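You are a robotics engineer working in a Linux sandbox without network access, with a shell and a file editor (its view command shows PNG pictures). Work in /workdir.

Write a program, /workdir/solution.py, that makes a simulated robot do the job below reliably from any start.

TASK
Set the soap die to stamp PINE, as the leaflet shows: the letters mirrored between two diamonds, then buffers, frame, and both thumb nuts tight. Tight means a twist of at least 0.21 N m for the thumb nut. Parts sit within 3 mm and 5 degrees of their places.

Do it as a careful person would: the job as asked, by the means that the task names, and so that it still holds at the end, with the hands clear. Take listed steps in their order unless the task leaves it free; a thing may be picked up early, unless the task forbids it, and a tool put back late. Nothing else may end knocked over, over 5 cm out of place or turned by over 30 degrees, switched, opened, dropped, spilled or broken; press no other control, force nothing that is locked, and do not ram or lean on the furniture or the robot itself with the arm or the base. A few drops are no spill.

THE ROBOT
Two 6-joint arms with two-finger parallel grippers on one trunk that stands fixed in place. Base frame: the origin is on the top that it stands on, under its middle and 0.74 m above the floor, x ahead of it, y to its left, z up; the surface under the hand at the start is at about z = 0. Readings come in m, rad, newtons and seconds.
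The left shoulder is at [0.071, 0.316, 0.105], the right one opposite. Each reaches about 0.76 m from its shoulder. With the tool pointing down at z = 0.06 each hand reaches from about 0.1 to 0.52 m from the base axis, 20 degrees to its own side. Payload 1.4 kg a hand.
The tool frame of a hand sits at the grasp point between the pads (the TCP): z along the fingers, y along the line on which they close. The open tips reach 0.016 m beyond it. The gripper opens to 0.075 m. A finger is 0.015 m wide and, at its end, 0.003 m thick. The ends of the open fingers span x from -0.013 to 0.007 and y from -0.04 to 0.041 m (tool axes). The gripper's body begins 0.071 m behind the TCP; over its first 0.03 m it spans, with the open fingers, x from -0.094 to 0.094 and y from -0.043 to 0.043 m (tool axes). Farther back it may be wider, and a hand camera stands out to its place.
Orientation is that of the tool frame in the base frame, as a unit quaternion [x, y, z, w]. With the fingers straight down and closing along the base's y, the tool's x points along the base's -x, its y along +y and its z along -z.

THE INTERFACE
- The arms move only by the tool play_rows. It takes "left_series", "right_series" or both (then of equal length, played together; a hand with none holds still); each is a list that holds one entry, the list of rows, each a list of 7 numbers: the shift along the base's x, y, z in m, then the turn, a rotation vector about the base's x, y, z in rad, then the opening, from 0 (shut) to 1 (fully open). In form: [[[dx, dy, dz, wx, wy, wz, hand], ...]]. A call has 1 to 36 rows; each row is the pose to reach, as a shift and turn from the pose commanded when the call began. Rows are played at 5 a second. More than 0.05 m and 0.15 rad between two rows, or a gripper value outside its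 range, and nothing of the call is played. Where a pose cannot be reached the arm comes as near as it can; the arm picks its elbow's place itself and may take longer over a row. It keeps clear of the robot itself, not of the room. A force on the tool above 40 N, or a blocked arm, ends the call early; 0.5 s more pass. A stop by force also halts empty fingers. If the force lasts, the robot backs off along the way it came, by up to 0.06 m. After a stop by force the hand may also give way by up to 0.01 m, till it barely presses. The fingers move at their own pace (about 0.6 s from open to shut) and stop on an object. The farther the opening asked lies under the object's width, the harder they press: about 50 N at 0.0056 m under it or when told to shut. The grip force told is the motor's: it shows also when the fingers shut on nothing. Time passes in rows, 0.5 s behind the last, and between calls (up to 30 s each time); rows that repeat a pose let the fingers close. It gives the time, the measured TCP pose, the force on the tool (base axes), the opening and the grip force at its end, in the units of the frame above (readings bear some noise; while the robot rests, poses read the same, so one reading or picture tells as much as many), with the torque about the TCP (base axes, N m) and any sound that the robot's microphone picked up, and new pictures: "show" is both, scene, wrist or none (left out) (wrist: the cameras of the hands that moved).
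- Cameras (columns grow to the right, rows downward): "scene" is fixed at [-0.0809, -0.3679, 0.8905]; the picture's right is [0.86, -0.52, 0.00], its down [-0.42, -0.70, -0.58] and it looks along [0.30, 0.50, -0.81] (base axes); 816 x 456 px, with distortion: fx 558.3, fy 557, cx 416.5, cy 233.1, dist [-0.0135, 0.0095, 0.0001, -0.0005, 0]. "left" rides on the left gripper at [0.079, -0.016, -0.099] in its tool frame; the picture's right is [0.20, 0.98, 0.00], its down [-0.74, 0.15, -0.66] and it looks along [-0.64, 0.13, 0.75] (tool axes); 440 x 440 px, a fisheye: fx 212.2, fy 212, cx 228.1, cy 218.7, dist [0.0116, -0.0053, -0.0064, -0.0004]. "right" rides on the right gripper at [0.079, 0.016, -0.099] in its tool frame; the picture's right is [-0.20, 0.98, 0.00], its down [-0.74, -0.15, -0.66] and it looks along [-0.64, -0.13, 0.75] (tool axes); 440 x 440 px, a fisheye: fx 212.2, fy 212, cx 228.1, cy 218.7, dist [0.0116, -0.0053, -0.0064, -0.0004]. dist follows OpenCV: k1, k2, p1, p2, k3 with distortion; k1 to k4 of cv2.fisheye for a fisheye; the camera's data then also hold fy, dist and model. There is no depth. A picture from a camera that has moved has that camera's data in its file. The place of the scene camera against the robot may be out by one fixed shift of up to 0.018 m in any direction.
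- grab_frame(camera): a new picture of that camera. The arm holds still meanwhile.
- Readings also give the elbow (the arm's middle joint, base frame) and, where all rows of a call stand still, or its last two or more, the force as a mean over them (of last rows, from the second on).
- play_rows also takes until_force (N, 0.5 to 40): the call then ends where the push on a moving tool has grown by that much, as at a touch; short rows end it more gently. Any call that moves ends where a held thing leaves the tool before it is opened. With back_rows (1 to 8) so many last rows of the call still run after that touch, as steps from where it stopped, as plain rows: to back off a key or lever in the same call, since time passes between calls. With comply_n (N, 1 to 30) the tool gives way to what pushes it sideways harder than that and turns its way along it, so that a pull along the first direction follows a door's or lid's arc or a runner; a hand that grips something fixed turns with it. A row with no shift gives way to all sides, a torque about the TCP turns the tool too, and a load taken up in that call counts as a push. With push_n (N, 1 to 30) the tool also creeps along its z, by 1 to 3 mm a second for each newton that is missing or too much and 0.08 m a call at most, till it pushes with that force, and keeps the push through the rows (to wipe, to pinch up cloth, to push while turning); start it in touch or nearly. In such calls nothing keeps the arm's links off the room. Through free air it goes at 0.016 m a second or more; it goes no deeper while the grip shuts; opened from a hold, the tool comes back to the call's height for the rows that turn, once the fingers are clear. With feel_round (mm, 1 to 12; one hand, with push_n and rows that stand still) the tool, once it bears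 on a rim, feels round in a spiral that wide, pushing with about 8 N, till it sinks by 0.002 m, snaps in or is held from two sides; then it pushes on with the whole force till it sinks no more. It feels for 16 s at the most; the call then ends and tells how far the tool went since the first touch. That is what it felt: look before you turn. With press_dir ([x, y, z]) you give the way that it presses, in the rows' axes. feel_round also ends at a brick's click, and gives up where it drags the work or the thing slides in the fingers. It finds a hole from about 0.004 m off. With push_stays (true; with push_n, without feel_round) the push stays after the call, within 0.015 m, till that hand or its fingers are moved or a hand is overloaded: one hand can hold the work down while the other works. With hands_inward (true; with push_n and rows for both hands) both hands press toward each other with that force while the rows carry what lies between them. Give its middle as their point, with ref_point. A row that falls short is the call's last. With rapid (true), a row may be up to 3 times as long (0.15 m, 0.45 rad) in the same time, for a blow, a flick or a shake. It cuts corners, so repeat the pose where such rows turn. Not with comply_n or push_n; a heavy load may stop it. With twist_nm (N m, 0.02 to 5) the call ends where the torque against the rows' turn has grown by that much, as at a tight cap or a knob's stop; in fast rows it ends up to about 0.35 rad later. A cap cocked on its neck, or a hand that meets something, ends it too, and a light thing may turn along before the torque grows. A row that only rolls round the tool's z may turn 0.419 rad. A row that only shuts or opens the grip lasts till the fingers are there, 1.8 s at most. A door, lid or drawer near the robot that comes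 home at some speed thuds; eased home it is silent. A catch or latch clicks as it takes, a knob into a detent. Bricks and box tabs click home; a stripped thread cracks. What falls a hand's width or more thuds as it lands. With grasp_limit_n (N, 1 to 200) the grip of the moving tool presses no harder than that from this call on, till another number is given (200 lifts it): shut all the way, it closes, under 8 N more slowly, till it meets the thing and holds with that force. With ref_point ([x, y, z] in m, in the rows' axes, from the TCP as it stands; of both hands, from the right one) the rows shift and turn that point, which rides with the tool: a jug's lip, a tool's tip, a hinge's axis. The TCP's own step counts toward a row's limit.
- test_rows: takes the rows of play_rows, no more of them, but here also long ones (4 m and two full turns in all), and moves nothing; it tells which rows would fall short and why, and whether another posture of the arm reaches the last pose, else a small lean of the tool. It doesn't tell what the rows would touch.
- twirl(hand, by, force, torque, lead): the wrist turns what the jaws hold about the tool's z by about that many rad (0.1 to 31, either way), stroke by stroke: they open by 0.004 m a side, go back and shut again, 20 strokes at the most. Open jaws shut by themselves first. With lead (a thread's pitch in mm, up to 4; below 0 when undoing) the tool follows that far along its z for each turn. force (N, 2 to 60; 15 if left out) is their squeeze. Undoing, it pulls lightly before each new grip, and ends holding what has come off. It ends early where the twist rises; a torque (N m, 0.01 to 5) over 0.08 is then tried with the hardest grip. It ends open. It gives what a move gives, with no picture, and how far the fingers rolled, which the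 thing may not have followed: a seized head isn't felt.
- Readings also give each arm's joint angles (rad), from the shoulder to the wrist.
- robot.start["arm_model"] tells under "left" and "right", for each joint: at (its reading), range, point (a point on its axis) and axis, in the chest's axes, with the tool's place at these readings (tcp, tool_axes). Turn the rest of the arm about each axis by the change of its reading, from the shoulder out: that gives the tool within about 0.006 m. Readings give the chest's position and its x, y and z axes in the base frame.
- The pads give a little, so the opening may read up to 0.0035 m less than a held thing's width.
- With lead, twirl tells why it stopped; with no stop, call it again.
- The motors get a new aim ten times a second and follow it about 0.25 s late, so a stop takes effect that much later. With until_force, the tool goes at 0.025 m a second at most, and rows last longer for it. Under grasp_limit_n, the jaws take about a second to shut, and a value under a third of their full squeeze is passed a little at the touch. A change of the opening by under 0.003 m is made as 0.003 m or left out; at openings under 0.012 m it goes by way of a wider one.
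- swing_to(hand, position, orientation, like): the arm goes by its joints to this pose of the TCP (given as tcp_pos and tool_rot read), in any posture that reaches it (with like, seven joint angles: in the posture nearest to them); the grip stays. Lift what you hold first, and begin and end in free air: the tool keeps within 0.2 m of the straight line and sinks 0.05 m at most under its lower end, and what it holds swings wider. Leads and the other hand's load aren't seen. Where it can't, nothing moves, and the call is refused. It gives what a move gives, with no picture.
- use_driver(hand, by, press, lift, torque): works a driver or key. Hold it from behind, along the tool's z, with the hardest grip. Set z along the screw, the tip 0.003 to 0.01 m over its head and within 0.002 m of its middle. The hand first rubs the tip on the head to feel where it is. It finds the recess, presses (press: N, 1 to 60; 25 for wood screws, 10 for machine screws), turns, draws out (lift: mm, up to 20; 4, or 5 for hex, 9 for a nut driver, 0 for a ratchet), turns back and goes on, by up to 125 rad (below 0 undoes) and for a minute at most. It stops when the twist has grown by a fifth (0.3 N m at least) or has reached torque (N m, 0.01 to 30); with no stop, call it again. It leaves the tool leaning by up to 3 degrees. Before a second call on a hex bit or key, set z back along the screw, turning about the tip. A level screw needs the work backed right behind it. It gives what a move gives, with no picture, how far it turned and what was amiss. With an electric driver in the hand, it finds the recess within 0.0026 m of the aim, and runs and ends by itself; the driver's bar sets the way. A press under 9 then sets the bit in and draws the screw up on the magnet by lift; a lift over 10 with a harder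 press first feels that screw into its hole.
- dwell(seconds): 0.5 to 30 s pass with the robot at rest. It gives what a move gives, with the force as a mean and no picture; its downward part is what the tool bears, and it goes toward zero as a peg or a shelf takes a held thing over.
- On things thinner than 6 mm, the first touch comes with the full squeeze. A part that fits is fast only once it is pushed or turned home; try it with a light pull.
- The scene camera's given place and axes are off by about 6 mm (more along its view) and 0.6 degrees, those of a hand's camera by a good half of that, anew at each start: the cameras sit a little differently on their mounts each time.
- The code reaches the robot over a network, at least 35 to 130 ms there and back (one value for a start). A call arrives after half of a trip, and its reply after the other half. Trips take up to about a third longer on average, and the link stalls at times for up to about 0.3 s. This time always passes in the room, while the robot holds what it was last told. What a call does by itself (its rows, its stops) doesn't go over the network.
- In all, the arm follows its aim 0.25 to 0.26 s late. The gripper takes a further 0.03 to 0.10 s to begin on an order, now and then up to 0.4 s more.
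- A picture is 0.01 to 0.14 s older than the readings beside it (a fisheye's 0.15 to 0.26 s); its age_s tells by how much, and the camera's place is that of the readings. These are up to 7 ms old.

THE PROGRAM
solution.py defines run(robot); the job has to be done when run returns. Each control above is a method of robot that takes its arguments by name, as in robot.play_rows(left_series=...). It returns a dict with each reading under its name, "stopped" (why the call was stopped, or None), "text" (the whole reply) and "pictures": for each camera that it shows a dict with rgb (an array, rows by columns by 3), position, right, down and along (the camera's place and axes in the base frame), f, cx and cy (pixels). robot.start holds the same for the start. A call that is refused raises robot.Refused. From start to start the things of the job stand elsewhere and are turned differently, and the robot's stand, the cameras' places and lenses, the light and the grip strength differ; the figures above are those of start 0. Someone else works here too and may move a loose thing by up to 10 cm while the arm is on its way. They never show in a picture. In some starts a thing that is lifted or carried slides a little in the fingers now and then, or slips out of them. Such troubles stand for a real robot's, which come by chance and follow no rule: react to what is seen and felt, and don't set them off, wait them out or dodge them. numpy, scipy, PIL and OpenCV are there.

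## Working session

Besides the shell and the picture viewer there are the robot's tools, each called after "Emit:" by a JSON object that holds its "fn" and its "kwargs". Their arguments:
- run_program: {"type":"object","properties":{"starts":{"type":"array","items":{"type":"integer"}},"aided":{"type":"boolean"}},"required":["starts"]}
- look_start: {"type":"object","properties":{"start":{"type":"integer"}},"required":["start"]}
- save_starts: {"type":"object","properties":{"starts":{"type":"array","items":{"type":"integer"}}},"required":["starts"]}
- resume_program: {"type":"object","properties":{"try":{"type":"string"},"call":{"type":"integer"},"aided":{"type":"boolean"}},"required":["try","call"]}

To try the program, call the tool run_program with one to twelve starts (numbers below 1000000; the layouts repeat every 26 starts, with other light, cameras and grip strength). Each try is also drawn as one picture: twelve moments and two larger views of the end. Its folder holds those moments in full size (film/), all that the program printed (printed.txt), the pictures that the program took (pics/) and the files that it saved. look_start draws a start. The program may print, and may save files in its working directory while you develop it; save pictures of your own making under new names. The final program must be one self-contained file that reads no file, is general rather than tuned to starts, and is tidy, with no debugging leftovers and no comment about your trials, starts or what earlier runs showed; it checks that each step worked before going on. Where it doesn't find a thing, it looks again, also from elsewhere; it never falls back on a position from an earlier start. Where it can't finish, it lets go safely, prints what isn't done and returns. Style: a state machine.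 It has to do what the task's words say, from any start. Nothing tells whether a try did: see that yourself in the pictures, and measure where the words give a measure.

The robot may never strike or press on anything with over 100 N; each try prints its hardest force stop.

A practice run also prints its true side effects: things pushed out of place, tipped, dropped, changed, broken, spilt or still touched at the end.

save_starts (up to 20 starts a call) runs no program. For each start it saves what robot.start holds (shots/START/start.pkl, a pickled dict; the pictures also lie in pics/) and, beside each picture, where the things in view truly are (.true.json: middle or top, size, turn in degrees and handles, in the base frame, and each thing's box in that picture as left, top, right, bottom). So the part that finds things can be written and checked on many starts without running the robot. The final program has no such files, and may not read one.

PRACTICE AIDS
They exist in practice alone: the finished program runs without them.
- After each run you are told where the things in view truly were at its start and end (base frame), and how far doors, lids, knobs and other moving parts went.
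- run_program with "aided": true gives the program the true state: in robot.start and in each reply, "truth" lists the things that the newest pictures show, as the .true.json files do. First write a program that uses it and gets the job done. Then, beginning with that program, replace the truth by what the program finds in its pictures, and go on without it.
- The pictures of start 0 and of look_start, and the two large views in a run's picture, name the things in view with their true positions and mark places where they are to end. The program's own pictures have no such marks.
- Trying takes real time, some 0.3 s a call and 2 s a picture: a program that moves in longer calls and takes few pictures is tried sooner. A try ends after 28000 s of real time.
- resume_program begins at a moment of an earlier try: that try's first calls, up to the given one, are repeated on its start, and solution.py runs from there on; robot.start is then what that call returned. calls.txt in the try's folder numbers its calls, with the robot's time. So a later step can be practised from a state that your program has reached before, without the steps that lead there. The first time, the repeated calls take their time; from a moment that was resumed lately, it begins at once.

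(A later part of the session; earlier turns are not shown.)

```bash
cd /workdir && cat src/40_shapes.py src/45_fit.py src/50_calibration.py
```

```text
# ---------------------------------------------------------------- the things and their edges

# Mixes of red, green and blue that fall off across an edge, from the face to what lies beyond it;
# the last one may rise as well.
NONE, BRIGHT, DARK, GREY, STRIPE, RUBBER, BLUE, BLUE_RIM, BRASS, BROWN, GLYPH, EITHER = range(12)
CONTRASTS = np.array([(0, 0, 0), (0.3, 0.4, 0.3), (-0.3, -0.4, -0.3), (-0.5, -0.5, 1), (0.7, -0.7, 0),
                      (0.5, -0.8, 0), (-0.7, 0, 0.7), (-0.9, 0, 0.4), (-1, 2, -1.2), (0.45, 0, -0.9),
                      (0.2, 0.5, 0), (0.3, 0.4, 0)], np.float32)


def rectangle(half_x, half_y, y=0.0):
    return np.array([(-half_x, y - half_y), (half_x, y - half_y), (half_x, y + half_y), (-half_x, y + half_y)])


def circle(radius, x=0.0, corners=24):
    turn = np.arange(corners) * 2 * np.pi / corners
    return np.c_[x + radius * np.cos(turn), radius * np.sin(turn)]


def edge(a, b, face, side, contrasts, step):
    """Sample points of an edge between two faces: place, direction, both normals and three contrasts,
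    which apply when only the first face, only the second or both are turned to the camera."""
    length = np.linalg.norm(b - a)
    count = max(1, int(round(length / step)) - 1)
    share = np.arange(1, count + 1)[:, None] / (count + 1)
    return np.hstack([a + share * (b - a), np.tile(np.r_[(b - a) / length, face, side, contrasts], (count, 1))])


def outline(corners, z, face, contrasts, step):
    """The edges of a level polygon; what it bounds lies to the left of its sides."""
    points = np.c_[corners, np.full(len(corners), z)]
    return np.vstack([edge(a, b, face, unit(np.cross(b - a, Z)), contrasts, step)
                      for a, b in zip(points, np.roll(points, -1, 0))])


def mark(corners, z, contrast, step, face=Z):
    return outline(corners, z, face, (contrast, NONE, contrast), step)


def prism(corners, bottom, top, contrasts, step):
    """The edges of an upright prism; the contrasts are those of its caps' edges."""
    points = np.c_[corners, np.zeros(len(corners))]
    normals = unit(np.cross(np.roll(points, -1, 0) - points, Z))
    posts = [edge(p + bottom * Z, p + top * Z, before, after, (contrasts[1], contrasts[1], NONE), step)
             for p, before, after in zip(points, np.roll(normals, 1, 0), normals)]
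    return np.vstack([outline(corners, top, Z, contrasts, step), outline(corners, bottom, -Z, contrasts, step)] + posts)


@dataclass(eq=False)
class Shape:
    name: str
    half: np.ndarray
    edges: np.ndarray
    round: bool = False


@dataclass(eq=False)
class Body:
    """A thing of a known shape; T is the pose of its middle."""
    shape: Shape
    T: np.ndarray
    sure: bool = True

    @property
    def place(self):
        return self.T[:3, 3]

    def hides(self, eye, points, margin=1.2 * MM):
        """Which of the points lie behind this body, seen from the eye."""
        back = inv(self.T)
        start, way = apply(back, eye), (points - eye) @ self.T[:3, :3]
        half = self.shape.half + margin
        with np.errstate(divide='ignore', invalid='ignore'):
            ends = np.stack([(-half - start) / way, (half - start) / way])
        enter, leave = ends.min(0).max(-1), ends.max(0).min(-1)
        return (enter < leave) & (leave > 0) & (enter < 1)

    def distance(self, points):
        """How far the points are outside this body (below zero: inside)."""
        local = np.abs((points - self.place) @ self.T[:3, :3])
        if self.shape.round:
            local = np.stack([np.hypot(local[..., 0], local[..., 1]), 0 * local[..., 1], local[..., 2]], -1)
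        over = local - self.shape.half
        return np.linalg.norm(np.maximum(over, 0), axis=-1) + np.minimum(over.max(-1), 0)


def lug_end(way):
    """The outer edges of a lug at the die's foot; the upper one counts only where the die does not hide it."""
    a, b = (0.152 * way + y * Y - DIE_TOP * Z for y in (-0.011, 0.011))
    return np.vstack([edge(a + 0.0046 * Z, b + 0.0046 * Z, unit(0.85 * way + Z), way, (GREY, NONE, NONE), 1.5 * MM),
                      edge(a, b, -Z, way, (NONE, GREY, NONE), 1.5 * MM)])


DIE_HEIGHT = 0.020
DIE_TOP = DIE_HEIGHT / 2
STRIPE_Y = -0.03375
STUD_X, STUD_TOP = 0.100, 0.052
DIE = Shape('die', np.array([0.130, 0.040, DIE_TOP]), np.vstack([
    outline(rectangle(0.130, 0.0403, 0.0004), DIE_TOP, Z, (GREY, NONE, NONE), 3 * MM),
    mark(rectangle(0.080, 0.00295, STRIPE_Y), DIE_TOP, STRIPE, 3 * MM),
    mark(rectangle(0.0774, 0.0162), DIE_TOP, DARK, 2.5 * MM), lug_end(X), lug_end(-X)]))
TRAY_FLOOR = 0.005
TRAY = Shape('tray', np.array([0.100, 0.110, 0.006]),
             prism(rectangle(0.100, 0.110), -0.006, 0.006, (BROWN, BROWN, NONE), 4 * MM))
BOARD = Shape('peg board', np.array([0.110, 0.022, 0.004]),
              prism(rectangle(0.110, 0.022), -0.004, 0.004, (BROWN, BROWN, NONE), 3 * MM))
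LEAFLET = Shape('leaflet', np.array([0.230, 0.100, 0.150]), None)
LEAFLET_LEAN = 20 * DEG
PEG = Shape('peg', np.array([0.003, 0.003, 0.008]), None, True)
STUD = Shape('stud', np.array([0.004, 0.004, 0.016]), None, True)
FRAME = Shape('frame', np.array([0.118, 0.027, 0.003]), np.vstack(
    [prism(rectangle(0.118, 0.027), -0.003, 0.003, (BLUE_RIM, BLUE_RIM, NONE), 3 * MM),
     mark(rectangle(0.078, 0.0165)[::-1], 0.003, BLUE, 3 * MM)]
    + [mark(circle(0.005, x, 12)[::-1], 0.003, BLUE, 3 * MM) for x in (-0.1, 0.1)]))
BUFFER = Shape('buffer', np.array([0.011, 0.011, 0.006]), np.vstack(
    [prism(circle(0.011), -0.006, 0.006, (RUBBER, RUBBER, NONE), 1.5 * MM)]
    + [mark(circle(0.0043, 0, 12)[::-1], 0.006 * side, RUBBER, 1.5 * MM, side * Z) for side in (-1, 1)]), True)
NUT = Shape('thumb nut', np.array([0.015, 0.015, 0.0075]), np.vstack(
    [prism(circle(0.0148), -0.002, 0.0075, (BRASS, BROWN, EITHER), 1.5 * MM),
     mark(circle(0.0042, 0, 12)[::-1], 0.0075, BRIGHT, 1.5 * MM)]), True)


def glyph_outlines(w=8.4, h=11.45, t=4.25):
    """The outlines of the mirrored glyphs on upright blocks, in mm."""
    v, g, m = w - t, h - t, t / 2
    return {
        'diamond': [[(0, -9.85), (7.55, 0), (0, 9.85), (-7.55, 0)]],
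        'P': [[(v, -h), (w, -h), (w, h), (-4.75, h), (-w, 8.55), (-w, -0.25), (-4.75, -3.1), (v, -3.1)],
              [(-v, 1.1), (-v, g), (v, g), (v, 1.1)]],
        'I': [[(-5.5, -h), (5.5, -h), (5.5, -g), (m, -g), (m, g), (5.5, g), (5.5, h), (-5.5, h), (-5.5, g),
               (-m, g), (-m, -g), (-5.5, -g)]],
        'N': [[(-w, -h), (-v, -h), (v, 3), (v, -h), (w, -h), (w, h), (v, h), (-v, -3), (-v, h), (-w, h)]],
        'E': [[(-w, -h), (w, -h), (w, h), (-w, h), (-w, g), (v, g), (v, m), (-6.4, m), (-6.4, -m), (v, -m),
               (v, -g), (-w, -g)]],
        'L': [[(-w, -h), (w, -h), (w, h), (v, h), (v, -g), (-w, -g)]],
        'T': [[(-m, -h), (m, -h), (m, g), (w, g), (w, h), (-w, h), (-w, g), (-m, g)]],
        'H': [[(-w, -h), (-v, -h), (-v, -m), (v, -m), (v, -h), (w, -h), (w, h), (v, h), (v, m), (-v, m),
               (-v, h), (-w, h)]]}


GLYPHS = glyph_outlines()
BLOCK_HALF = np.array([0.011, 0.015, 0.014])
BLOCKS = {name: Shape(name, BLOCK_HALF, np.vstack(
    [prism(rectangle(0.0111, 0.0149), -0.0124, 0.0116, (NONE, BROWN, NONE), 2 * MM),
     mark(rectangle(0.0103, 0.0144), 0.0117, DARK, 2.5 * MM)]
    + [mark(np.array(corners) * MM, 0.014, GLYPH, 1.6 * MM) for corners in outlines]))
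    for name, outlines in GLYPHS.items()}


# ---------------------------------------------------------------- fitting a shape to pictures

EDGE_NOISE, EDGE_BIAS = 0.9, 0.25
LOOSE = spread(12, 4)


@dataclass
class Fit:
    T: np.ndarray
    information: np.ndarray
    support: float
    count: int

    def good(self, support, count):
        return self.support >= support and self.count >= count


def match_edges(view, edges, T, reach, blockers):
    """For the edge points that the view should show: where the picture has the edge, and how clearly."""
    eye = apply(inv(T), view.eye)
    towards = unit(eye - edges[:, :3])
    first, second = (towards * edges[:, 6:9]).sum(1) > 0, (towards * edges[:, 9:12]).sum(1) > 0
    contrast = np.select([first & second, first, second], [edges[:, 14], edges[:, 12], edges[:, 13]]).astype(int)
    keep = (contrast != NONE) & view.sees(apply(T, edges[:, :3]), blockers)
    edges, contrast = edges[keep], contrast[keep]
    if not len(edges):
        return None
    at, ahead, beyond = view.project(apply(T, edges[:, :3] + 1e-4 * np.stack(
        [0 * edges[:, :3], edges[:, 3:6], edges[:, 9:12]])))
    along = unit(ahead - at)
    normal = along[:, ::-1] * [1, -1]
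    normal *= np.sign((normal * (beyond - at)).sum(1))[:, None]
    offsets = np.arange(-reach - 1.5, reach + 1.6, 0.5)
    pixels = at[:, None] + offsets[:, None] * normal[:, None] + np.array([-1, 0, 1])[:, None, None, None] * along[:, None]
    colours = view.sample(view.colour, pixels, cv2.INTER_CUBIC).mean(0)
    gain = np.clip(100 / (colours.mean((1, 2)) + 1), 1, 2)
    profile = (colours * CONTRASTS[contrast][:, None]).sum(-1) * gain[:, None]
    fall = profile[:, :-2] - profile[:, 2:]
    fall = (fall[:, :-2] + 2 * fall[:, 1:-1] + fall[:, 2:]) / 4
    fall[contrast == EITHER] = np.abs(fall[contrast == EITHER])
    before, here, after, offsets = fall[:, :-2], fall[:, 1:-1], fall[:, 2:], offsets[3:-3]
    peaks = np.where((here >= before) & (here > after), here, 0)
    best = np.arange(len(edges)), np.argmax(peaks * np.exp(-0.5 * (offsets / reach) ** 2), 1)
    bend = np.minimum(before[best] - 2 * here[best] + after[best], -1e-6)
    offset = offsets[best[1]] + 0.5 * np.clip(0.5 * (before[best] - after[best]) / bend, -1, 1)
    return edges[:, :3], at + offset[:, None] * normal, normal, np.clip((peaks[best] - 3) / 5, 0, 1), contrast


def edge_misses(view, T, points, found, normal):
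    """How many pixels each edge point is off, and how that changes with a step of T."""
    world = apply(T, points)
    pixels = view.project(world + 1e-5 * np.vstack([np.zeros(3), np.eye(3)])[:, None])
    miss = ((pixels - found) * normal).sum(-1)
    slope = (miss[1:] - miss[0]).T / 1e-5
    return miss[0], np.hstack([slope, np.cross(world - T[:3, 3], slope)])


def fit(shape, guess, views, prior, blockers=(), reaches=(6, 3, 2), start=None):
    """The pose near the guess (whose covariance is prior) at which the shape's edges meet the pictures'."""
    T, stiffness = guess if start is None else start, np.linalg.inv(prior)
    information, hits = np.zeros((6, 6)), np.zeros(0)
    for reach in reaches:
        matches = [(view, match_edges(view, shape.edges, T, reach, blockers)) for view in views]
        for width in np.maximum(reach * np.array([0.6, 0.36, 0.22]), 0.7):
            information, pull, hits = np.zeros((6, 6)), -stiffness @ step_to(guess, T), np.zeros(0)
            for view, match in matches:
                if match is not None:
                    miss, J = edge_misses(view, T, *match[:3])
                    weight = match[3] / (1 + (miss / width) ** 2) ** 2 / EDGE_NOISE ** 2
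                    kinds = np.eye(len(CONTRASTS))[match[4]] * weight[:, None]
                    shared = J.T @ kinds / (kinds.sum(0) + EDGE_BIAS ** -2)
                    gain = J.T * weight - shared @ kinds.T
                    information += gain @ J
                    pull -= gain @ miss
                    hits = np.r_[hits, match[3] * np.exp(-0.5 * (miss / 0.8) ** 2)]
            T = moved(T, np.linalg.solve(information + stiffness, pull))
    return Fit(T, information, hits.mean() if len(hits) else 0.0, len(hits))


# ---------------------------------------------------------------- learning the arms' errors

MODEL_NOISE = spread(0.45, 0.2)


def table_white(views):
    """The colour that the table has in this camera."""
    pixels = np.vstack([view.raw[view.clear > 0][::7] for view in views]).astype(float)
    pixels = pixels[(pixels[:, 1] > 0.8 * pixels[:, 0]) & (pixels[:, 2] > 0.5 * pixels[:, 0]) & (pixels[:, 1] > 90)]
    return np.median(pixels[pixels[:, 1] > np.percentile(pixels[:, 1], 30)], 0)


def find_finger_tips(views):
    """The pixels of both open finger tips, which stay dark while the background changes."""
    brightest = np.max([view.raw[..., 1] for view in views], 0).astype(np.float32)
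    view, tips = views[0], []
    for tip in FINGER_TIPS:
        end, root = view.project_local(apply(inv(view.arm.given_mount), [tip, tip * [1, 1.1, 0] - 0.004 * Z]))
        left, top = int(end[0]) - 22, int(end[1]) - 18
        patch = cv2.resize(brightest[top:top + 48, left:left + 44], None, fx=8, fy=8, interpolation=cv2.INTER_CUBIC)
        dark = (patch < np.percentile(patch, [5, 55]).mean()).astype(np.uint8)
        _, labels, stats, _ = cv2.connectedComponentsWithStats(dark)
        rows, columns = np.nonzero(labels == 1 + np.argmax(stats[1:, cv2.CC_STAT_AREA]))
        pixels = (np.c_[columns, rows] + 0.5) / 8 - 0.5 + (left, top)
        advance = pixels @ unit(end - root)
        tips.append(pixels[advance > advance.max() - 2].mean(0))
    return np.array(tips)


class Calibration:
    """Fits both arms' errors, and the places of large things at rest, to all pictures of those things."""

    def __init__(self, arms):
        self.arms = arms
        self.sightings = {arm: [] for arm in arms}
        self.tips = {}
        self.covariance = np.diag(np.tile(ERROR_SPREAD, len(arms)) ** 2)

    def add(self, view, body, found):
        carry = lever(found.T[:3, 3] - view.tool[:3, 3])
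        noise = np.linalg.inv(found.information + np.linalg.inv(LOOSE) / 4) + carry @ MODEL_NOISE @ carry.T
        self.sightings[view.arm].append((view, body, inv(view.camera) @ found.T, np.linalg.inv(np.linalg.cholesky(noise))))

    def arm_misses(self, arm, errors, places):
        """The weighted misses of one arm's sightings, and those of its finger tips."""
        views, bodies, seen, weights = zip(*self.sightings[arm])
        q, play, load = (np.array([getattr(view, name) for view in views]) for name in ('q', 'play', 'load'))
        cameras = arm.tool_at(q, play, errors, load) @ arm.mount(errors)
        steps = step_to(cameras @ np.array(seen), np.array([places[body] for body in bodies]))
        return (np.array(weights) @ steps[..., None])[..., 0]

    def solve(self, rounds=3):
        bodies = list(dict.fromkeys(sighting[1] for arm in self.arms for sighting in self.sightings[arm]))
        size = len(ERROR_MEAN)
        spreads = np.r_[np.tile(ERROR_SPREAD, len(self.arms)), np.ones(3 * len(bodies))]
        for _ in range(rounds):
            H = np.diag(spreads ** -2.0)
            pull = np.r_[np.concatenate([ERROR_MEAN - arm.errors for arm in self.arms]), np.zeros(3 * len(bodies))]
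            pull /= spreads ** 2
            for k, arm in enumerate(self.arms):
                columns = np.r_[k * size:(k + 1) * size, len(self.arms) * size:len(spreads)]
                for misses in (self._sighting_misses, self._tip_misses):
                    miss = misses(arm, bodies, np.zeros(len(columns)))
                    if not miss.size:
                        continue
                    J = np.stack([(misses(arm, bodies, step) - miss).ravel() / 1e-6
                                  for step in 1e-6 * np.eye(len(columns))], 1)
                    weight = np.repeat(1 / (1 + (miss ** 2).mean(1) / 6), miss.shape[1])
                    H[np.ix_(columns, columns)] += J.T @ (J * weight[:, None])
                    pull[columns] -= J.T @ (weight * miss.ravel())
            self.covariance = np.linalg.inv(H)
            change = self.covariance @ pull
            for k, arm in enumerate(self.arms):
                arm.errors = arm.errors + change[k * size:(k + 1) * size]
            for body, (dx, dy, turn) in zip(bodies, change[len(self.arms) * size:].reshape(-1, 3)):
                body.T = moved(body.T, (dx, dy, 0, 0, 0, turn))

    def _sighting_misses(self, arm, bodies, step):
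        if not self.sightings[arm]:
            return np.zeros(0)
        size = len(ERROR_MEAN)
        places = {body: moved(body.T, (dx, dy, 0, 0, 0, turn)) if dx or dy or turn else body.T
                  for body, (dx, dy, turn) in zip(bodies, step[size:].reshape(-1, 3))}
        return self.arm_misses(arm, arm.errors + step[:size], places)

    def _tip_misses(self, arm, bodies, step):
        if arm not in self.tips:
            return np.zeros(0)
        view, pixels = self.tips[arm]
        mount = arm.mount(arm.errors + step[:len(ERROR_MEAN)])
        return (view.project_local(apply(inv(mount), FINGER_TIPS)) - pixels).reshape(1, -1) / 0.5
```

```bash
cd /workdir && cat src/60_finding.py src/70_motion.py
```

```text
# ---------------------------------------------------------------- finding things

def patches(view, mask, z, least):
    """The patches of a pixel mask, laid on the level z: middle, heading, length, width and points of each."""
    count, labels, stats, _ = cv2.connectedComponentsWithStats((mask & (view.clear > 0)).astype(np.uint8))
    for label in np.nonzero(stats[:, cv2.CC_STAT_AREA] >= least)[0]:
        if label == 0:
            continue
        points = view.ground(np.argwhere(labels == label)[:, ::-1], z)
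        if np.linalg.norm(points - view.eye, axis=1).max() > 0.75:
            continue
        middle, sides, turn = cv2.minAreaRect(points[:, :2].astype(np.float32))
        turn = turn * DEG + (np.pi / 2 if sides[1] > sides[0] else 0)
        yield flat(*middle, z, turn), max(sides), min(sides), points


def best_fit(fits):
    return max(fits, key=lambda found: found.support * min(found.count, 150), default=None)


def find_die(view):
    """The die, from its red stripe."""
    red, green, blue = np.moveaxis(view.colour, -1, 0)
    stripe = (red > 1.6 * green) & (red > 90) & (green < 1.5 * blue + 8)
    return best_fit(fit(DIE, T @ flat(yaw=turn) @ flat(y=-STRIPE_Y, z=-DIE_TOP), [view], LOOSE, reaches=(8, 5, 3, 2, 2))
                    for T, length, width, _ in patches(view, stripe, DIE_HEIGHT, 60)
                    if 0.135 < length < 0.19 and width < 0.016 for turn in (0, np.pi))


def find_frame(view):
    red, green, blue = np.moveaxis(view.colour, -1, 0)
    paint = (blue > 1.4 * red + 8) & (blue > 1.15 * green)
    return best_fit(fit(FRAME, shifted(T, -FRAME.half * Z), [view], LOOSE, reaches=(8, 5, 3, 2, 2))
                    for T, length, width, _ in patches(view, paint, 0.019, 250)
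                    if 0.205 < length < 0.28 and 0.04 < width < 0.085)


def wood_mask(view):
    red, green, blue = np.moveaxis(view.colour, -1, 0)
    return cv2.morphologyEx((blue < 0.52 * red).astype(np.uint8), cv2.MORPH_CLOSE, np.ones((7, 7), np.uint8)) > 0


def find_tray(view):
    return best_fit(fit(TRAY, shifted(T, -TRAY.half * Z) @ flat(yaw=turn), [view], LOOSE, reaches=(10, 6, 3, 2, 2))
                    for T, length, width, _ in patches(view, wood_mask(view), 0.012, 2000)
                    if 0.205 < length < 0.26 and 0.187 < width < 0.235 for turn in (0, np.pi / 2))


def find_board(view):
    return best_fit(fit(BOARD, shifted(T, -BOARD.half * Z), [view], spread((15, 15, 1), (0.5, 0.5, 6)),
                        reaches=(12, 8, 5, 3, 2))
                    for T, length, width, _ in patches(view, wood_mask(view), 0.008, 600)
                    if 0.205 < length < 0.275 and 0.038 < width < 0.085)


def find_leaflet(views, die):
    """The leaflet, from the line behind the die at which the table gives way to its bluer paper."""
    corner, cell = np.array([-0.45, 0]), 0.01
    cells = apply(die, np.dstack([corner + cell * np.moveaxis(np.indices((91, 41)), 0, -1), np.full((91, 41), -DIE_TOP)]))
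    red, _, blue = np.moveaxis([view.sample(view.colour, view.project(cells)) for view in views], -1, 0)
    seen = (red > 100) & (red < 250) & [view.sees(cells) & (np.linalg.norm(cells - view.eye, axis=-1) < 0.6) for view in views]
    blueness = np.ma.array(np.clip(blue / (red + 1), 0.65, 0.92), mask=~seen).mean(0).filled(np.nan)
    guesses = np.mgrid[-0.16:0.16:17j, 0.07:0.3:47j, -26:26:27j].reshape(3, -1).T
    feet = pose(rot(guesses[:, 2:] * DEG * Z), guesses * [1, 1, 0])
    strip = np.mgrid[-0.2:0.2:21j, 0.005:0.025:3j].reshape(2, -1)

    def along(strip):
        places = feet[:, :2, :2] @ strip + feet[:, :2, 3:] - corner[:, None]
        return blueness[tuple(np.round(places[:, k] / cell).astype(int).clip(0, blueness.shape[k] - 1) for k in (0, 1))]

    foot = feet[np.argmax(np.nan_to_num(along(strip) - along(strip * [[1], [-1]])).mean(1))]
    leaning = die @ foot @ pose(rot(-LEAFLET_LEAN * X), (0, -0.015, -DIE_TOP))
    return Body(LEAFLET, leaning @ flat(0, *LEAFLET.half[1:]))


def glyph_templates(turns=36, reach=18):
    """Each glyph on its plate at each turn, one sample a millimetre, and where the plate lies."""
    x, y = np.meshgrid(np.arange(-reach, reach + 1), np.arange(-reach, reach + 1))
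    templates, plates = [], []
    for turn in np.arange(turns) * 2 * np.pi / turns:
        R = rot(Z * turn)[:2, :2]
        plates.append((np.abs(np.dstack([x, y]) @ R) < (10, 14)).all(-1).ravel())
        for outlines in GLYPHS.values():
            fine = np.zeros((4 * len(x),) * 2, np.float32)
            cv2.fillPoly(fine, [np.round((np.array(c) @ R.T + reach) * 4 + 1.5).astype(np.int32) for c in outlines], 1)
            drawn = cv2.GaussianBlur(cv2.resize(fine, x.shape, interpolation=cv2.INTER_AREA), (0, 0), 1.0).ravel()
            templates.append(unit((drawn - drawn[plates[-1]].mean()) * plates[-1]))
    return np.array(templates, np.float32), np.array(plates, np.float32)


GLYPH_TEMPLATES, GLYPH_PLATES = glyph_templates()


def level_grid(middle, half, z, step=MM):
    along = np.arange(-half, half + step / 2, step)
    x, y = np.meshgrid(middle[0] + along, middle[1] + along)
    return np.dstack([x, y, np.full_like(x, z)])


def read_glyph(view, middle, z):
    """The glyph that matches best near a place on the level z: how well, its block's shape and pose."""
    patch = view.sample(view.colour, view.project(level_grid(middle, 0.025, z)))[..., 1]
    windows = np.lib.stride_tricks.sliding_window_view(patch, (37, 37)).reshape(-1, 37 * 37)
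    variance = (windows ** 2) @ GLYPH_PLATES.T - (windows @ GLYPH_PLATES.T) ** 2 / GLYPH_PLATES.sum(1)
    match = windows @ GLYPH_TEMPLATES.T / np.sqrt(np.repeat(variance, len(GLYPHS), 1) + 2e4)
    row, column, turn, glyph = np.unravel_index(np.argmax(match), (15, 15, len(GLYPH_PLATES), len(GLYPHS)))
    T = flat(middle[0] + (column - 7) * MM, middle[1] + (row - 7) * MM, z - BLOCK_HALF[2],
             turn * 2 * np.pi / len(GLYPH_PLATES))
    return match.max(), list(BLOCKS.values())[glyph], T


def glyph_places(view, middle, half, z):
    """Places on the level z where the picture has yellow amid black."""
    grid = level_grid(middle, half, z, 2 * MM)
    pixels = view.project(grid)
    red, green, blue = np.moveaxis(view.sample(view.colour, pixels), -1, 0)
    clear = view.sample(view.clear, pixels, cv2.INTER_NEAREST) > 0
    black = cv2.blur((clear & (red < 85) & (green > 0.7 * red - 8)).astype(np.float32), (13, 13))
    yellow = cv2.blur((clear & (green > 95) & (green > 0.76 * red)).astype(np.float32), (9, 9))
    score = cv2.GaussianBlur(np.minimum(black, 0.3) * np.minimum(yellow, 0.5), (0, 0), 2.5)
    return grid[(score > 0.02) & (score == cv2.dilate(score, np.ones((9, 9))))]


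def rubber_mask(view):
    red, green, blue = np.moveaxis(view.colour, -1, 0)
    return (red > 2.9 * green) & (red > 50)


def brass_mask(view):
    smooth = cv2.GaussianBlur(view.colour, (0, 0), 0.8)
    red, green, blue = np.moveaxis(smooth, -1, 0)
    return (smooth @ CONTRASTS[BRASS] > 4 + 0.1 * red) & (red > 0.98 * green) & (red > 50)


def surfaces(shape):
    """The heights on which a loose part may stand: the table's and that of its own stand."""
    return np.array([0, {BUFFER: 0.008, NUT: 0.008, FRAME: 0.014}.get(shape, TRAY_FLOOR)])


def face_up(shape, T):
    """A buffer is the same either way up."""
    return T @ np.diag([1, -1, -1, 1]) if shape is BUFFER and T[2, 2] < 0 else T


def fit_level(shape, T, height, views, blockers=()):
    return fit(shape, upright(T, height), views, spread((5, 5, 0.4), (0.4, 0.4, 6)), blockers, (5, 3, 2, 2))


def set_down(shape, found, views, blockers):
    """The fit of a part that stands level on a surface, where the pictures bear that out."""
    heights = surfaces(shape) + shape.half[2]
    height = heights[np.argmin(np.abs(heights - found.T[2, 3]))]
    if lean(found.T) < 12 * DEG and abs(height - found.T[2, 3]) < 4 * MM:
        level = fit_level(shape, found.T, height, views, blockers)
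        if level.support > found.support - 0.06:
            return level
    return found


def fit_round(shape, place, views, blockers=()):
    """A round part near a place, whichever way it lies: upright, leaning or on its side."""
    ways = [(0, 0)] + [(40, k * 45) for k in range(8)] + [(90, k * 30) for k in range(6 if shape is BUFFER else 12)]
    fits = []
    for tip, turn in ways:
        guess = pose(rot(Z * turn * DEG) @ rot(Y * tip * DEG), place)
        fits.append(fit(shape, guess, views, spread((7, 7, 4), 15), blockers, (7, 4, 2, 2)))
        if fits[0].support > 0.72 and lean(fits[0].T) < 8 * DEG:
            break
    best = max(fits, key=lambda found: found.support)
    best.T = face_up(shape, best.T)
    return set_down(shape, best, views, blockers)


def fit_leaning(shape, T, views, blockers=()):
    """A block or the frame near a pose, level or leaning a little."""
    tip = (8 if shape is FRAME else 22) * DEG
    guesses = [T] + [moved(T, (0, 0, 0, *(tip * way), 0)) for way in circle(1, corners=8)]
    fits = [fit(shape, guess, views, spread(7, 10), blockers, (8, 5, 3, 2, 2)) for guess in guesses]
    return set_down(shape, max(fits, key=lambda found: found.support), views, blockers)


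def colour_mask(view, shape):
    return (rubber_mask if shape is BUFFER else brass_mask)(view).astype(np.uint8)


def has_colour(view, shape, T):
    """Whether a round part's face, where it is turned to the camera, has the part's colour."""
    facing = unit(view.eye - T[:3, 3]) @ T[:3, 2]
    ring = apply(T, np.c_[circle(0.7 * shape.half[0]), np.full(24, np.sign(facing) * shape.half[2])])
    shown = view.sample(colour_mask(view, shape), view.project(ring), cv2.INTER_NEAREST)[view.sees(ring)]
    return abs(facing) < 0.25 or (len(shown) > 8 and shown.mean() > 0.7)


def round_places(view, shape):
    """Where the picture has patches of a round part's colour and size."""
    mask = cv2.morphologyEx(colour_mask(view, shape), cv2.MORPH_OPEN, np.ones((2, 2), np.uint8)) > 0
    return [shifted(T, -0.006 * Z)[:3, 3] for T, length, width, _ in patches(view, mask, 0.018, 30)
            if 1.1 < length / shape.half[0] < 3.8 and width > 0.009]


def find_blocks(view, middle, half):
    """The type blocks that stand upright in a square round a place."""
    blocks = []
    for place in glyph_places(view, middle, half, 0.032):
        match, shape, T = read_glyph(view, place, 0.032)
        if match > 0.78:
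            found = fit(shape, T, [view], spread((5, 5, 6), (3, 3, 6)), reaches=(4, 3, 2, 2))
            if found.good(0.47, 60):
                blocks.append(Body(shape, found.T, sure=False))
    return blocks


def shows_table(view, points):
    """Which of these points have the colour of bare table."""
    red, green, blue = np.moveaxis(view.sample(view.colour, view.project(points)), -1, 0)
    return ((red > 70) & (np.abs(green / (red + 1) - 0.93) < 0.07) & (np.abs(blue / (red + 1) - 0.7) < 0.17)
            & (np.linalg.norm(points - view.eye, axis=-1) < 0.5))


# ---------------------------------------------------------------- moving

MOST_ROWS = 36
ROW_SHIFT, ROW_TURN = 0.035, 0.115
TRAVEL_HEIGHT = 0.068
HAND_HULL = np.array([(0, 0.04, 0.016), (0, -0.04, 0.016), (0.11, 0, -0.1)]
                     + [(x, y, -0.071) for x in (-0.094, 0.094) for y in (-0.043, 0.043)])


class Setback(Exception):
    """A step did not work out, and has to be taken up again."""


class Stopped(Setback):
    """A move was ended by the robot before its last row."""


def short_rows(arm, rows):
    """The rows, with more put in between where a step is longer than the robot takes."""
    rows = np.vstack([arm.command, rows])
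    tools = arm.chain(rows)[0]
    steps = step_to(tools[:-1], tools[1:])
    parts = np.maximum(np.linalg.norm(steps[:, :3], axis=1) / 0.047, np.linalg.norm(steps[:, 3:], axis=1) / 0.144)
    return np.vstack([np.linspace(a, b, int(n) + 2)[1:] for a, b, n in zip(rows, rows[1:], parts)])


def as_series(arm, rows):
    """Rows of joint commands as the robot takes them: shifts, turns that run on past half a turn, and the grip."""
    steps = step_to(arm.chain(arm.command)[0], arm.chain(rows)[0])
    for before, turn in zip(steps[:, 3:], steps[1:, 3:]):
        if np.linalg.norm(turn - before) > np.pi:
            turn -= 2 * np.pi * unit(turn)
    return [np.c_[steps, np.full(len(rows), arm.grip / FULL_OPENING)].tolist()]


class Rig:
    """Moves the arms along paths of joint angles, making up for their friction, and takes pictures."""

    def __init__(self, robot):
        self.robot, self.reply = robot, robot.start
        self.arms = [Arm(robot.start, side) for side in SIDES]
        self.take(robot.start)

    def take(self, reply):
        self.reply = reply
        for arm in self.arms:
            arm.read(reply)
        return reply

    def play(self, tracks, **options):
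        """Plays rows of joint commands, {arm: rows}."""
        tracks = {arm: short_rows(arm, rows) for arm, rows in tracks.items()}
        length = max(len(rows) for rows in tracks.values())
        for first in range(0, length, MOST_ROWS):
            numbers = np.arange(first, min(first + MOST_ROWS, length))
            batch = {arm: rows[np.minimum(numbers, len(rows) - 1)] for arm, rows in tracks.items()}
            series = {f'{arm.side}_series': as_series(arm, rows) for arm, rows in batch.items()}
            self.take(self.robot.play_rows(show='none', **series, **options))
            for arm, rows in batch.items():
                arm.command = rows[-1]
            trouble = self.reply['stopped'] or next((key for key in self.reply if 'out of reach' in key), None)
            if trouble:
                for arm in tracks:
                    self.anchor(arm)
                raise Stopped(trouble)

    def anchor(self, arm):
        """Commands the pose at which the arm stands, so that the command is known again."""
        arm.command = np.clip(arm.q, arm.limits[0] + 0.3 * DEG, arm.limits[1] - 0.3 * DEG)
        T = arm.chain(arm.command)[0]
        self.take(self.robot.swing_to(hand=arm.side, position=T[:3, 3].tolist(), like=np.insert(arm.q, 2, 0).tolist(),
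                                      orientation=Rotation.from_matrix(T[:3, :3]).as_quat().tolist()))

    def allows(self, arm, path):
        """Whether the robot finds that a path keeps clear of itself."""
        rows = path[np.unique(np.linspace(0, len(path) - 1, MOST_ROWS).round().astype(int))]
        reply = self.robot.test_rows(**{f'{arm.side}_series': as_series(arm, rows)})
        return not any('fall short' in key for key in reply)

    def rows(self, arm, path, row_shift):
        """Commands that draw the arm along the path: each joint is led by its friction's lag."""
        path = np.vstack([arm.q, path])
        fine = np.vstack([np.linspace(a, b, 9)[:-1] for a, b in zip(path, path[1:])] + [path[-1]])
        tools = arm.chain(fine)[0]
        steps = step_to(tools[:-1], tools[1:])
        effort = np.r_[0, np.cumsum(np.maximum(np.linalg.norm(steps[:, :3], axis=1) / row_shift,
                                               np.linalg.norm(steps[:, 3:], axis=1) / ROW_TURN) + 1e-9)]
        marks = np.linspace(0, effort[-1], int(effort[-1]) + 2)[1:]
        anchor, way, rows = arm.q, np.zeros(6), []
        for q in np.stack([np.interp(marks, effort, joint) for joint in fine.T], 1):
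            moving = np.abs(q - anchor) > 0.12 * DEG
            way, anchor = np.where(moving, np.sign(q - anchor), way), np.where(moving, q, anchor)
            rows.append(q + way * FRICTION_LAG - arm.droop)
        return [(arm.command + arm.q - arm.droop) / 2] + rows + 2 * rows[-1:] + [path[-1] - arm.droop]

    def follow(self, paths, row_shift=ROW_SHIFT, **options):
        """Moves each arm in {arm: path} along its path of joint angles. Near full stretch an arm arrives late."""
        stretched = any(np.min(np.vstack([arm.q, path])[:, 2]) < EASY_ELBOW_BEND - 2 * DEG for arm, path in paths.items())
        self.play({arm: self.rows(arm, path, row_shift) for arm, path in paths.items()}, **options)
        if stretched:
            self.take(self.robot.dwell(seconds=0.6))

    def straight(self, arm, goal, speed=0.008, **options):
        """Moves the tool in a straight line to a nearby pose, by speed metres a row."""
        start = arm.tool
        step = step_to(start, goal)
        count = int(max(np.linalg.norm(step[:3]) / 0.01, np.linalg.norm(step[3:]) / 0.1)) + 1
        path, _ = arm.solve(moved(start, np.linspace(0, 1, count + 1)[1:, None] * step))
        self.follow({arm: path}, speed, **options)
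        return path[-1]

    def settle(self, arm, goal, tolerance=0.7 * MM, tries=3, speed=0.008):
        """Nudges the tool till it stands at the goal."""
        for _ in range(tries):
            miss = step_to(arm.tool, goal)
            if np.linalg.norm(miss * [1, 1, 0.5, 0.02, 0.02, 0.03]) < tolerance:
                break
            arm.learn_droop(self.straight(arm, goal, speed))

    def set_grip(self, arm, width, **options):
        arm.grip = float(np.clip(width, 0, FULL_OPENING))
        self.play({arm: [arm.command] * 4}, **options)

    def lift(self, arm, hull=HAND_HULL):
        self.follow({arm: climb(arm, arm.q, hull)}, 0.012)

    def park(self, arms):
        paths = {arm: route(arm, park_posture(arm)) for arm in arms if np.abs(arm.q - park_posture(arm)).max() > 8 * DEG}
        if paths:
            self.follow(paths)

    def make_room(self, arm):
        self.park([other for other in self.arms if other is not arm])

    def go(self, arm, q, hull=HAND_HULL):
        """Takes an arm to a posture, once the other one is out of the way."""
        self.make_room(arm)
        self.follow({arm: route(arm, q, hull)})
        arm.learn_droop(q)

    def look(self, arm):
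        return View(arm, self.robot.grab_frame(camera=arm.side)['pictures'][arm.side])


def lowest(arm, q, hull):
    return apply(arm.tool_at(q), hull)[:, 2].min()


def raised(arm, q, hull, height):
    """The posture q with the shoulder tipped back till the hull's lowest point is at the height."""
    q = q.copy()
    for _ in range(60):
        if lowest(arm, q, hull) >= height:
            break
        q[1] -= 0.6 * DEG
    return q


def climb(arm, q, hull, height=TRAVEL_HEIGHT):
    """A path from q up to the travel height: straight up as far as the arm can go, then tipping back."""
    rise = height - lowest(arm, q, hull)
    if rise <= 0:
        return [q]
    lifts = np.linspace(0, rise, int(rise / 0.008) + 2)[1:]
    path, reached = arm.solve(shifted(arm.tool_at(q)[None].repeat(len(lifts), 0), np.outer(lifts, Z)), EASY_ELBOW_BEND)
    path = [q] + list(path[:np.argmin(np.r_[reached, False])])
    return path + [raised(arm, path[-1], hull, height - 0.5 * MM)]


def route(arm, q, hull=HAND_HULL, start=None, swing_radius=0.22):
    """A path of joint angles that goes up, across and down to the posture q. For a wide swing the hand is
    first drawn in to the swing radius, which keeps it clear of tall things farther out."""
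    up, down = climb(arm, arm.q if start is None else start, hull), climb(arm, q, hull)
    corners = [up[-1], down[-1]]
    ends = arm.tool_at(np.array(corners))[:, :3, 3]
    radii = arm.radius(ends)
    if np.ptp(arm.azimuth(ends)) > 12 * DEG and max(radii) > swing_radius + 0.03:
        inner = arm.solve(polar_pose(arm, 0, swing_radius, 0.1))[0]
        corners[1:1] = [np.r_[corner[0], inner[1:5], corner[5]] for corner, radius in zip(corners, radii)
                        if radius > swing_radius + 0.03]
    across = [raised(arm, between, hull, TRAVEL_HEIGHT - 2 * MM) for a, b in zip(corners, corners[1:])
              for between in np.linspace(a, b, int(np.abs(b - a).max() / 0.15) + 2)]
    return np.array(up + across + down[::-1])


def polar_pose(arm, azimuth, radius, height, tilt=0.0, roll=0.0):
    """The tool at a bearing and distance from the arm's foot, leaning outward by tilt."""
    turn = flat(*arm.foot[:2], 0, azimuth)
    return turn @ moved(hand_down((radius, 0, height), roll), (0, 0, 0, 0, -tilt, 0))


def park_posture(arm):
    return arm.solve(polar_pose(arm, np.sign(arm.foot[1]) * 30 * DEG, 0.21, 0.12))[0]


def posture(arm, tool):
    q, reached = arm.solve(tool)
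    if not reached:
        raise Setback('the pose is out of reach')
    return q


def viewpoint(arm, place, height, roll=0.0):
    """The posture, with the tool as upright as it can be, from which the hand's camera looks at a place."""
    for radius in np.r_[np.arange(max(arm.radius(place), 0.17), 0.169, -0.04), 0.21, 0.25]:
        postures, reached = arm.solve(np.array([
            polar_pose(arm, arm.azimuth(place), radius - (height - 0.02) * np.tan(tilt), height, tilt, roll)
            for tilt in np.arange(0, 44, 4) * DEG]), EASY_ELBOW_BEND)
        if reached.any():
            return postures[np.argmax(reached)]
    return park_posture(arm)
```

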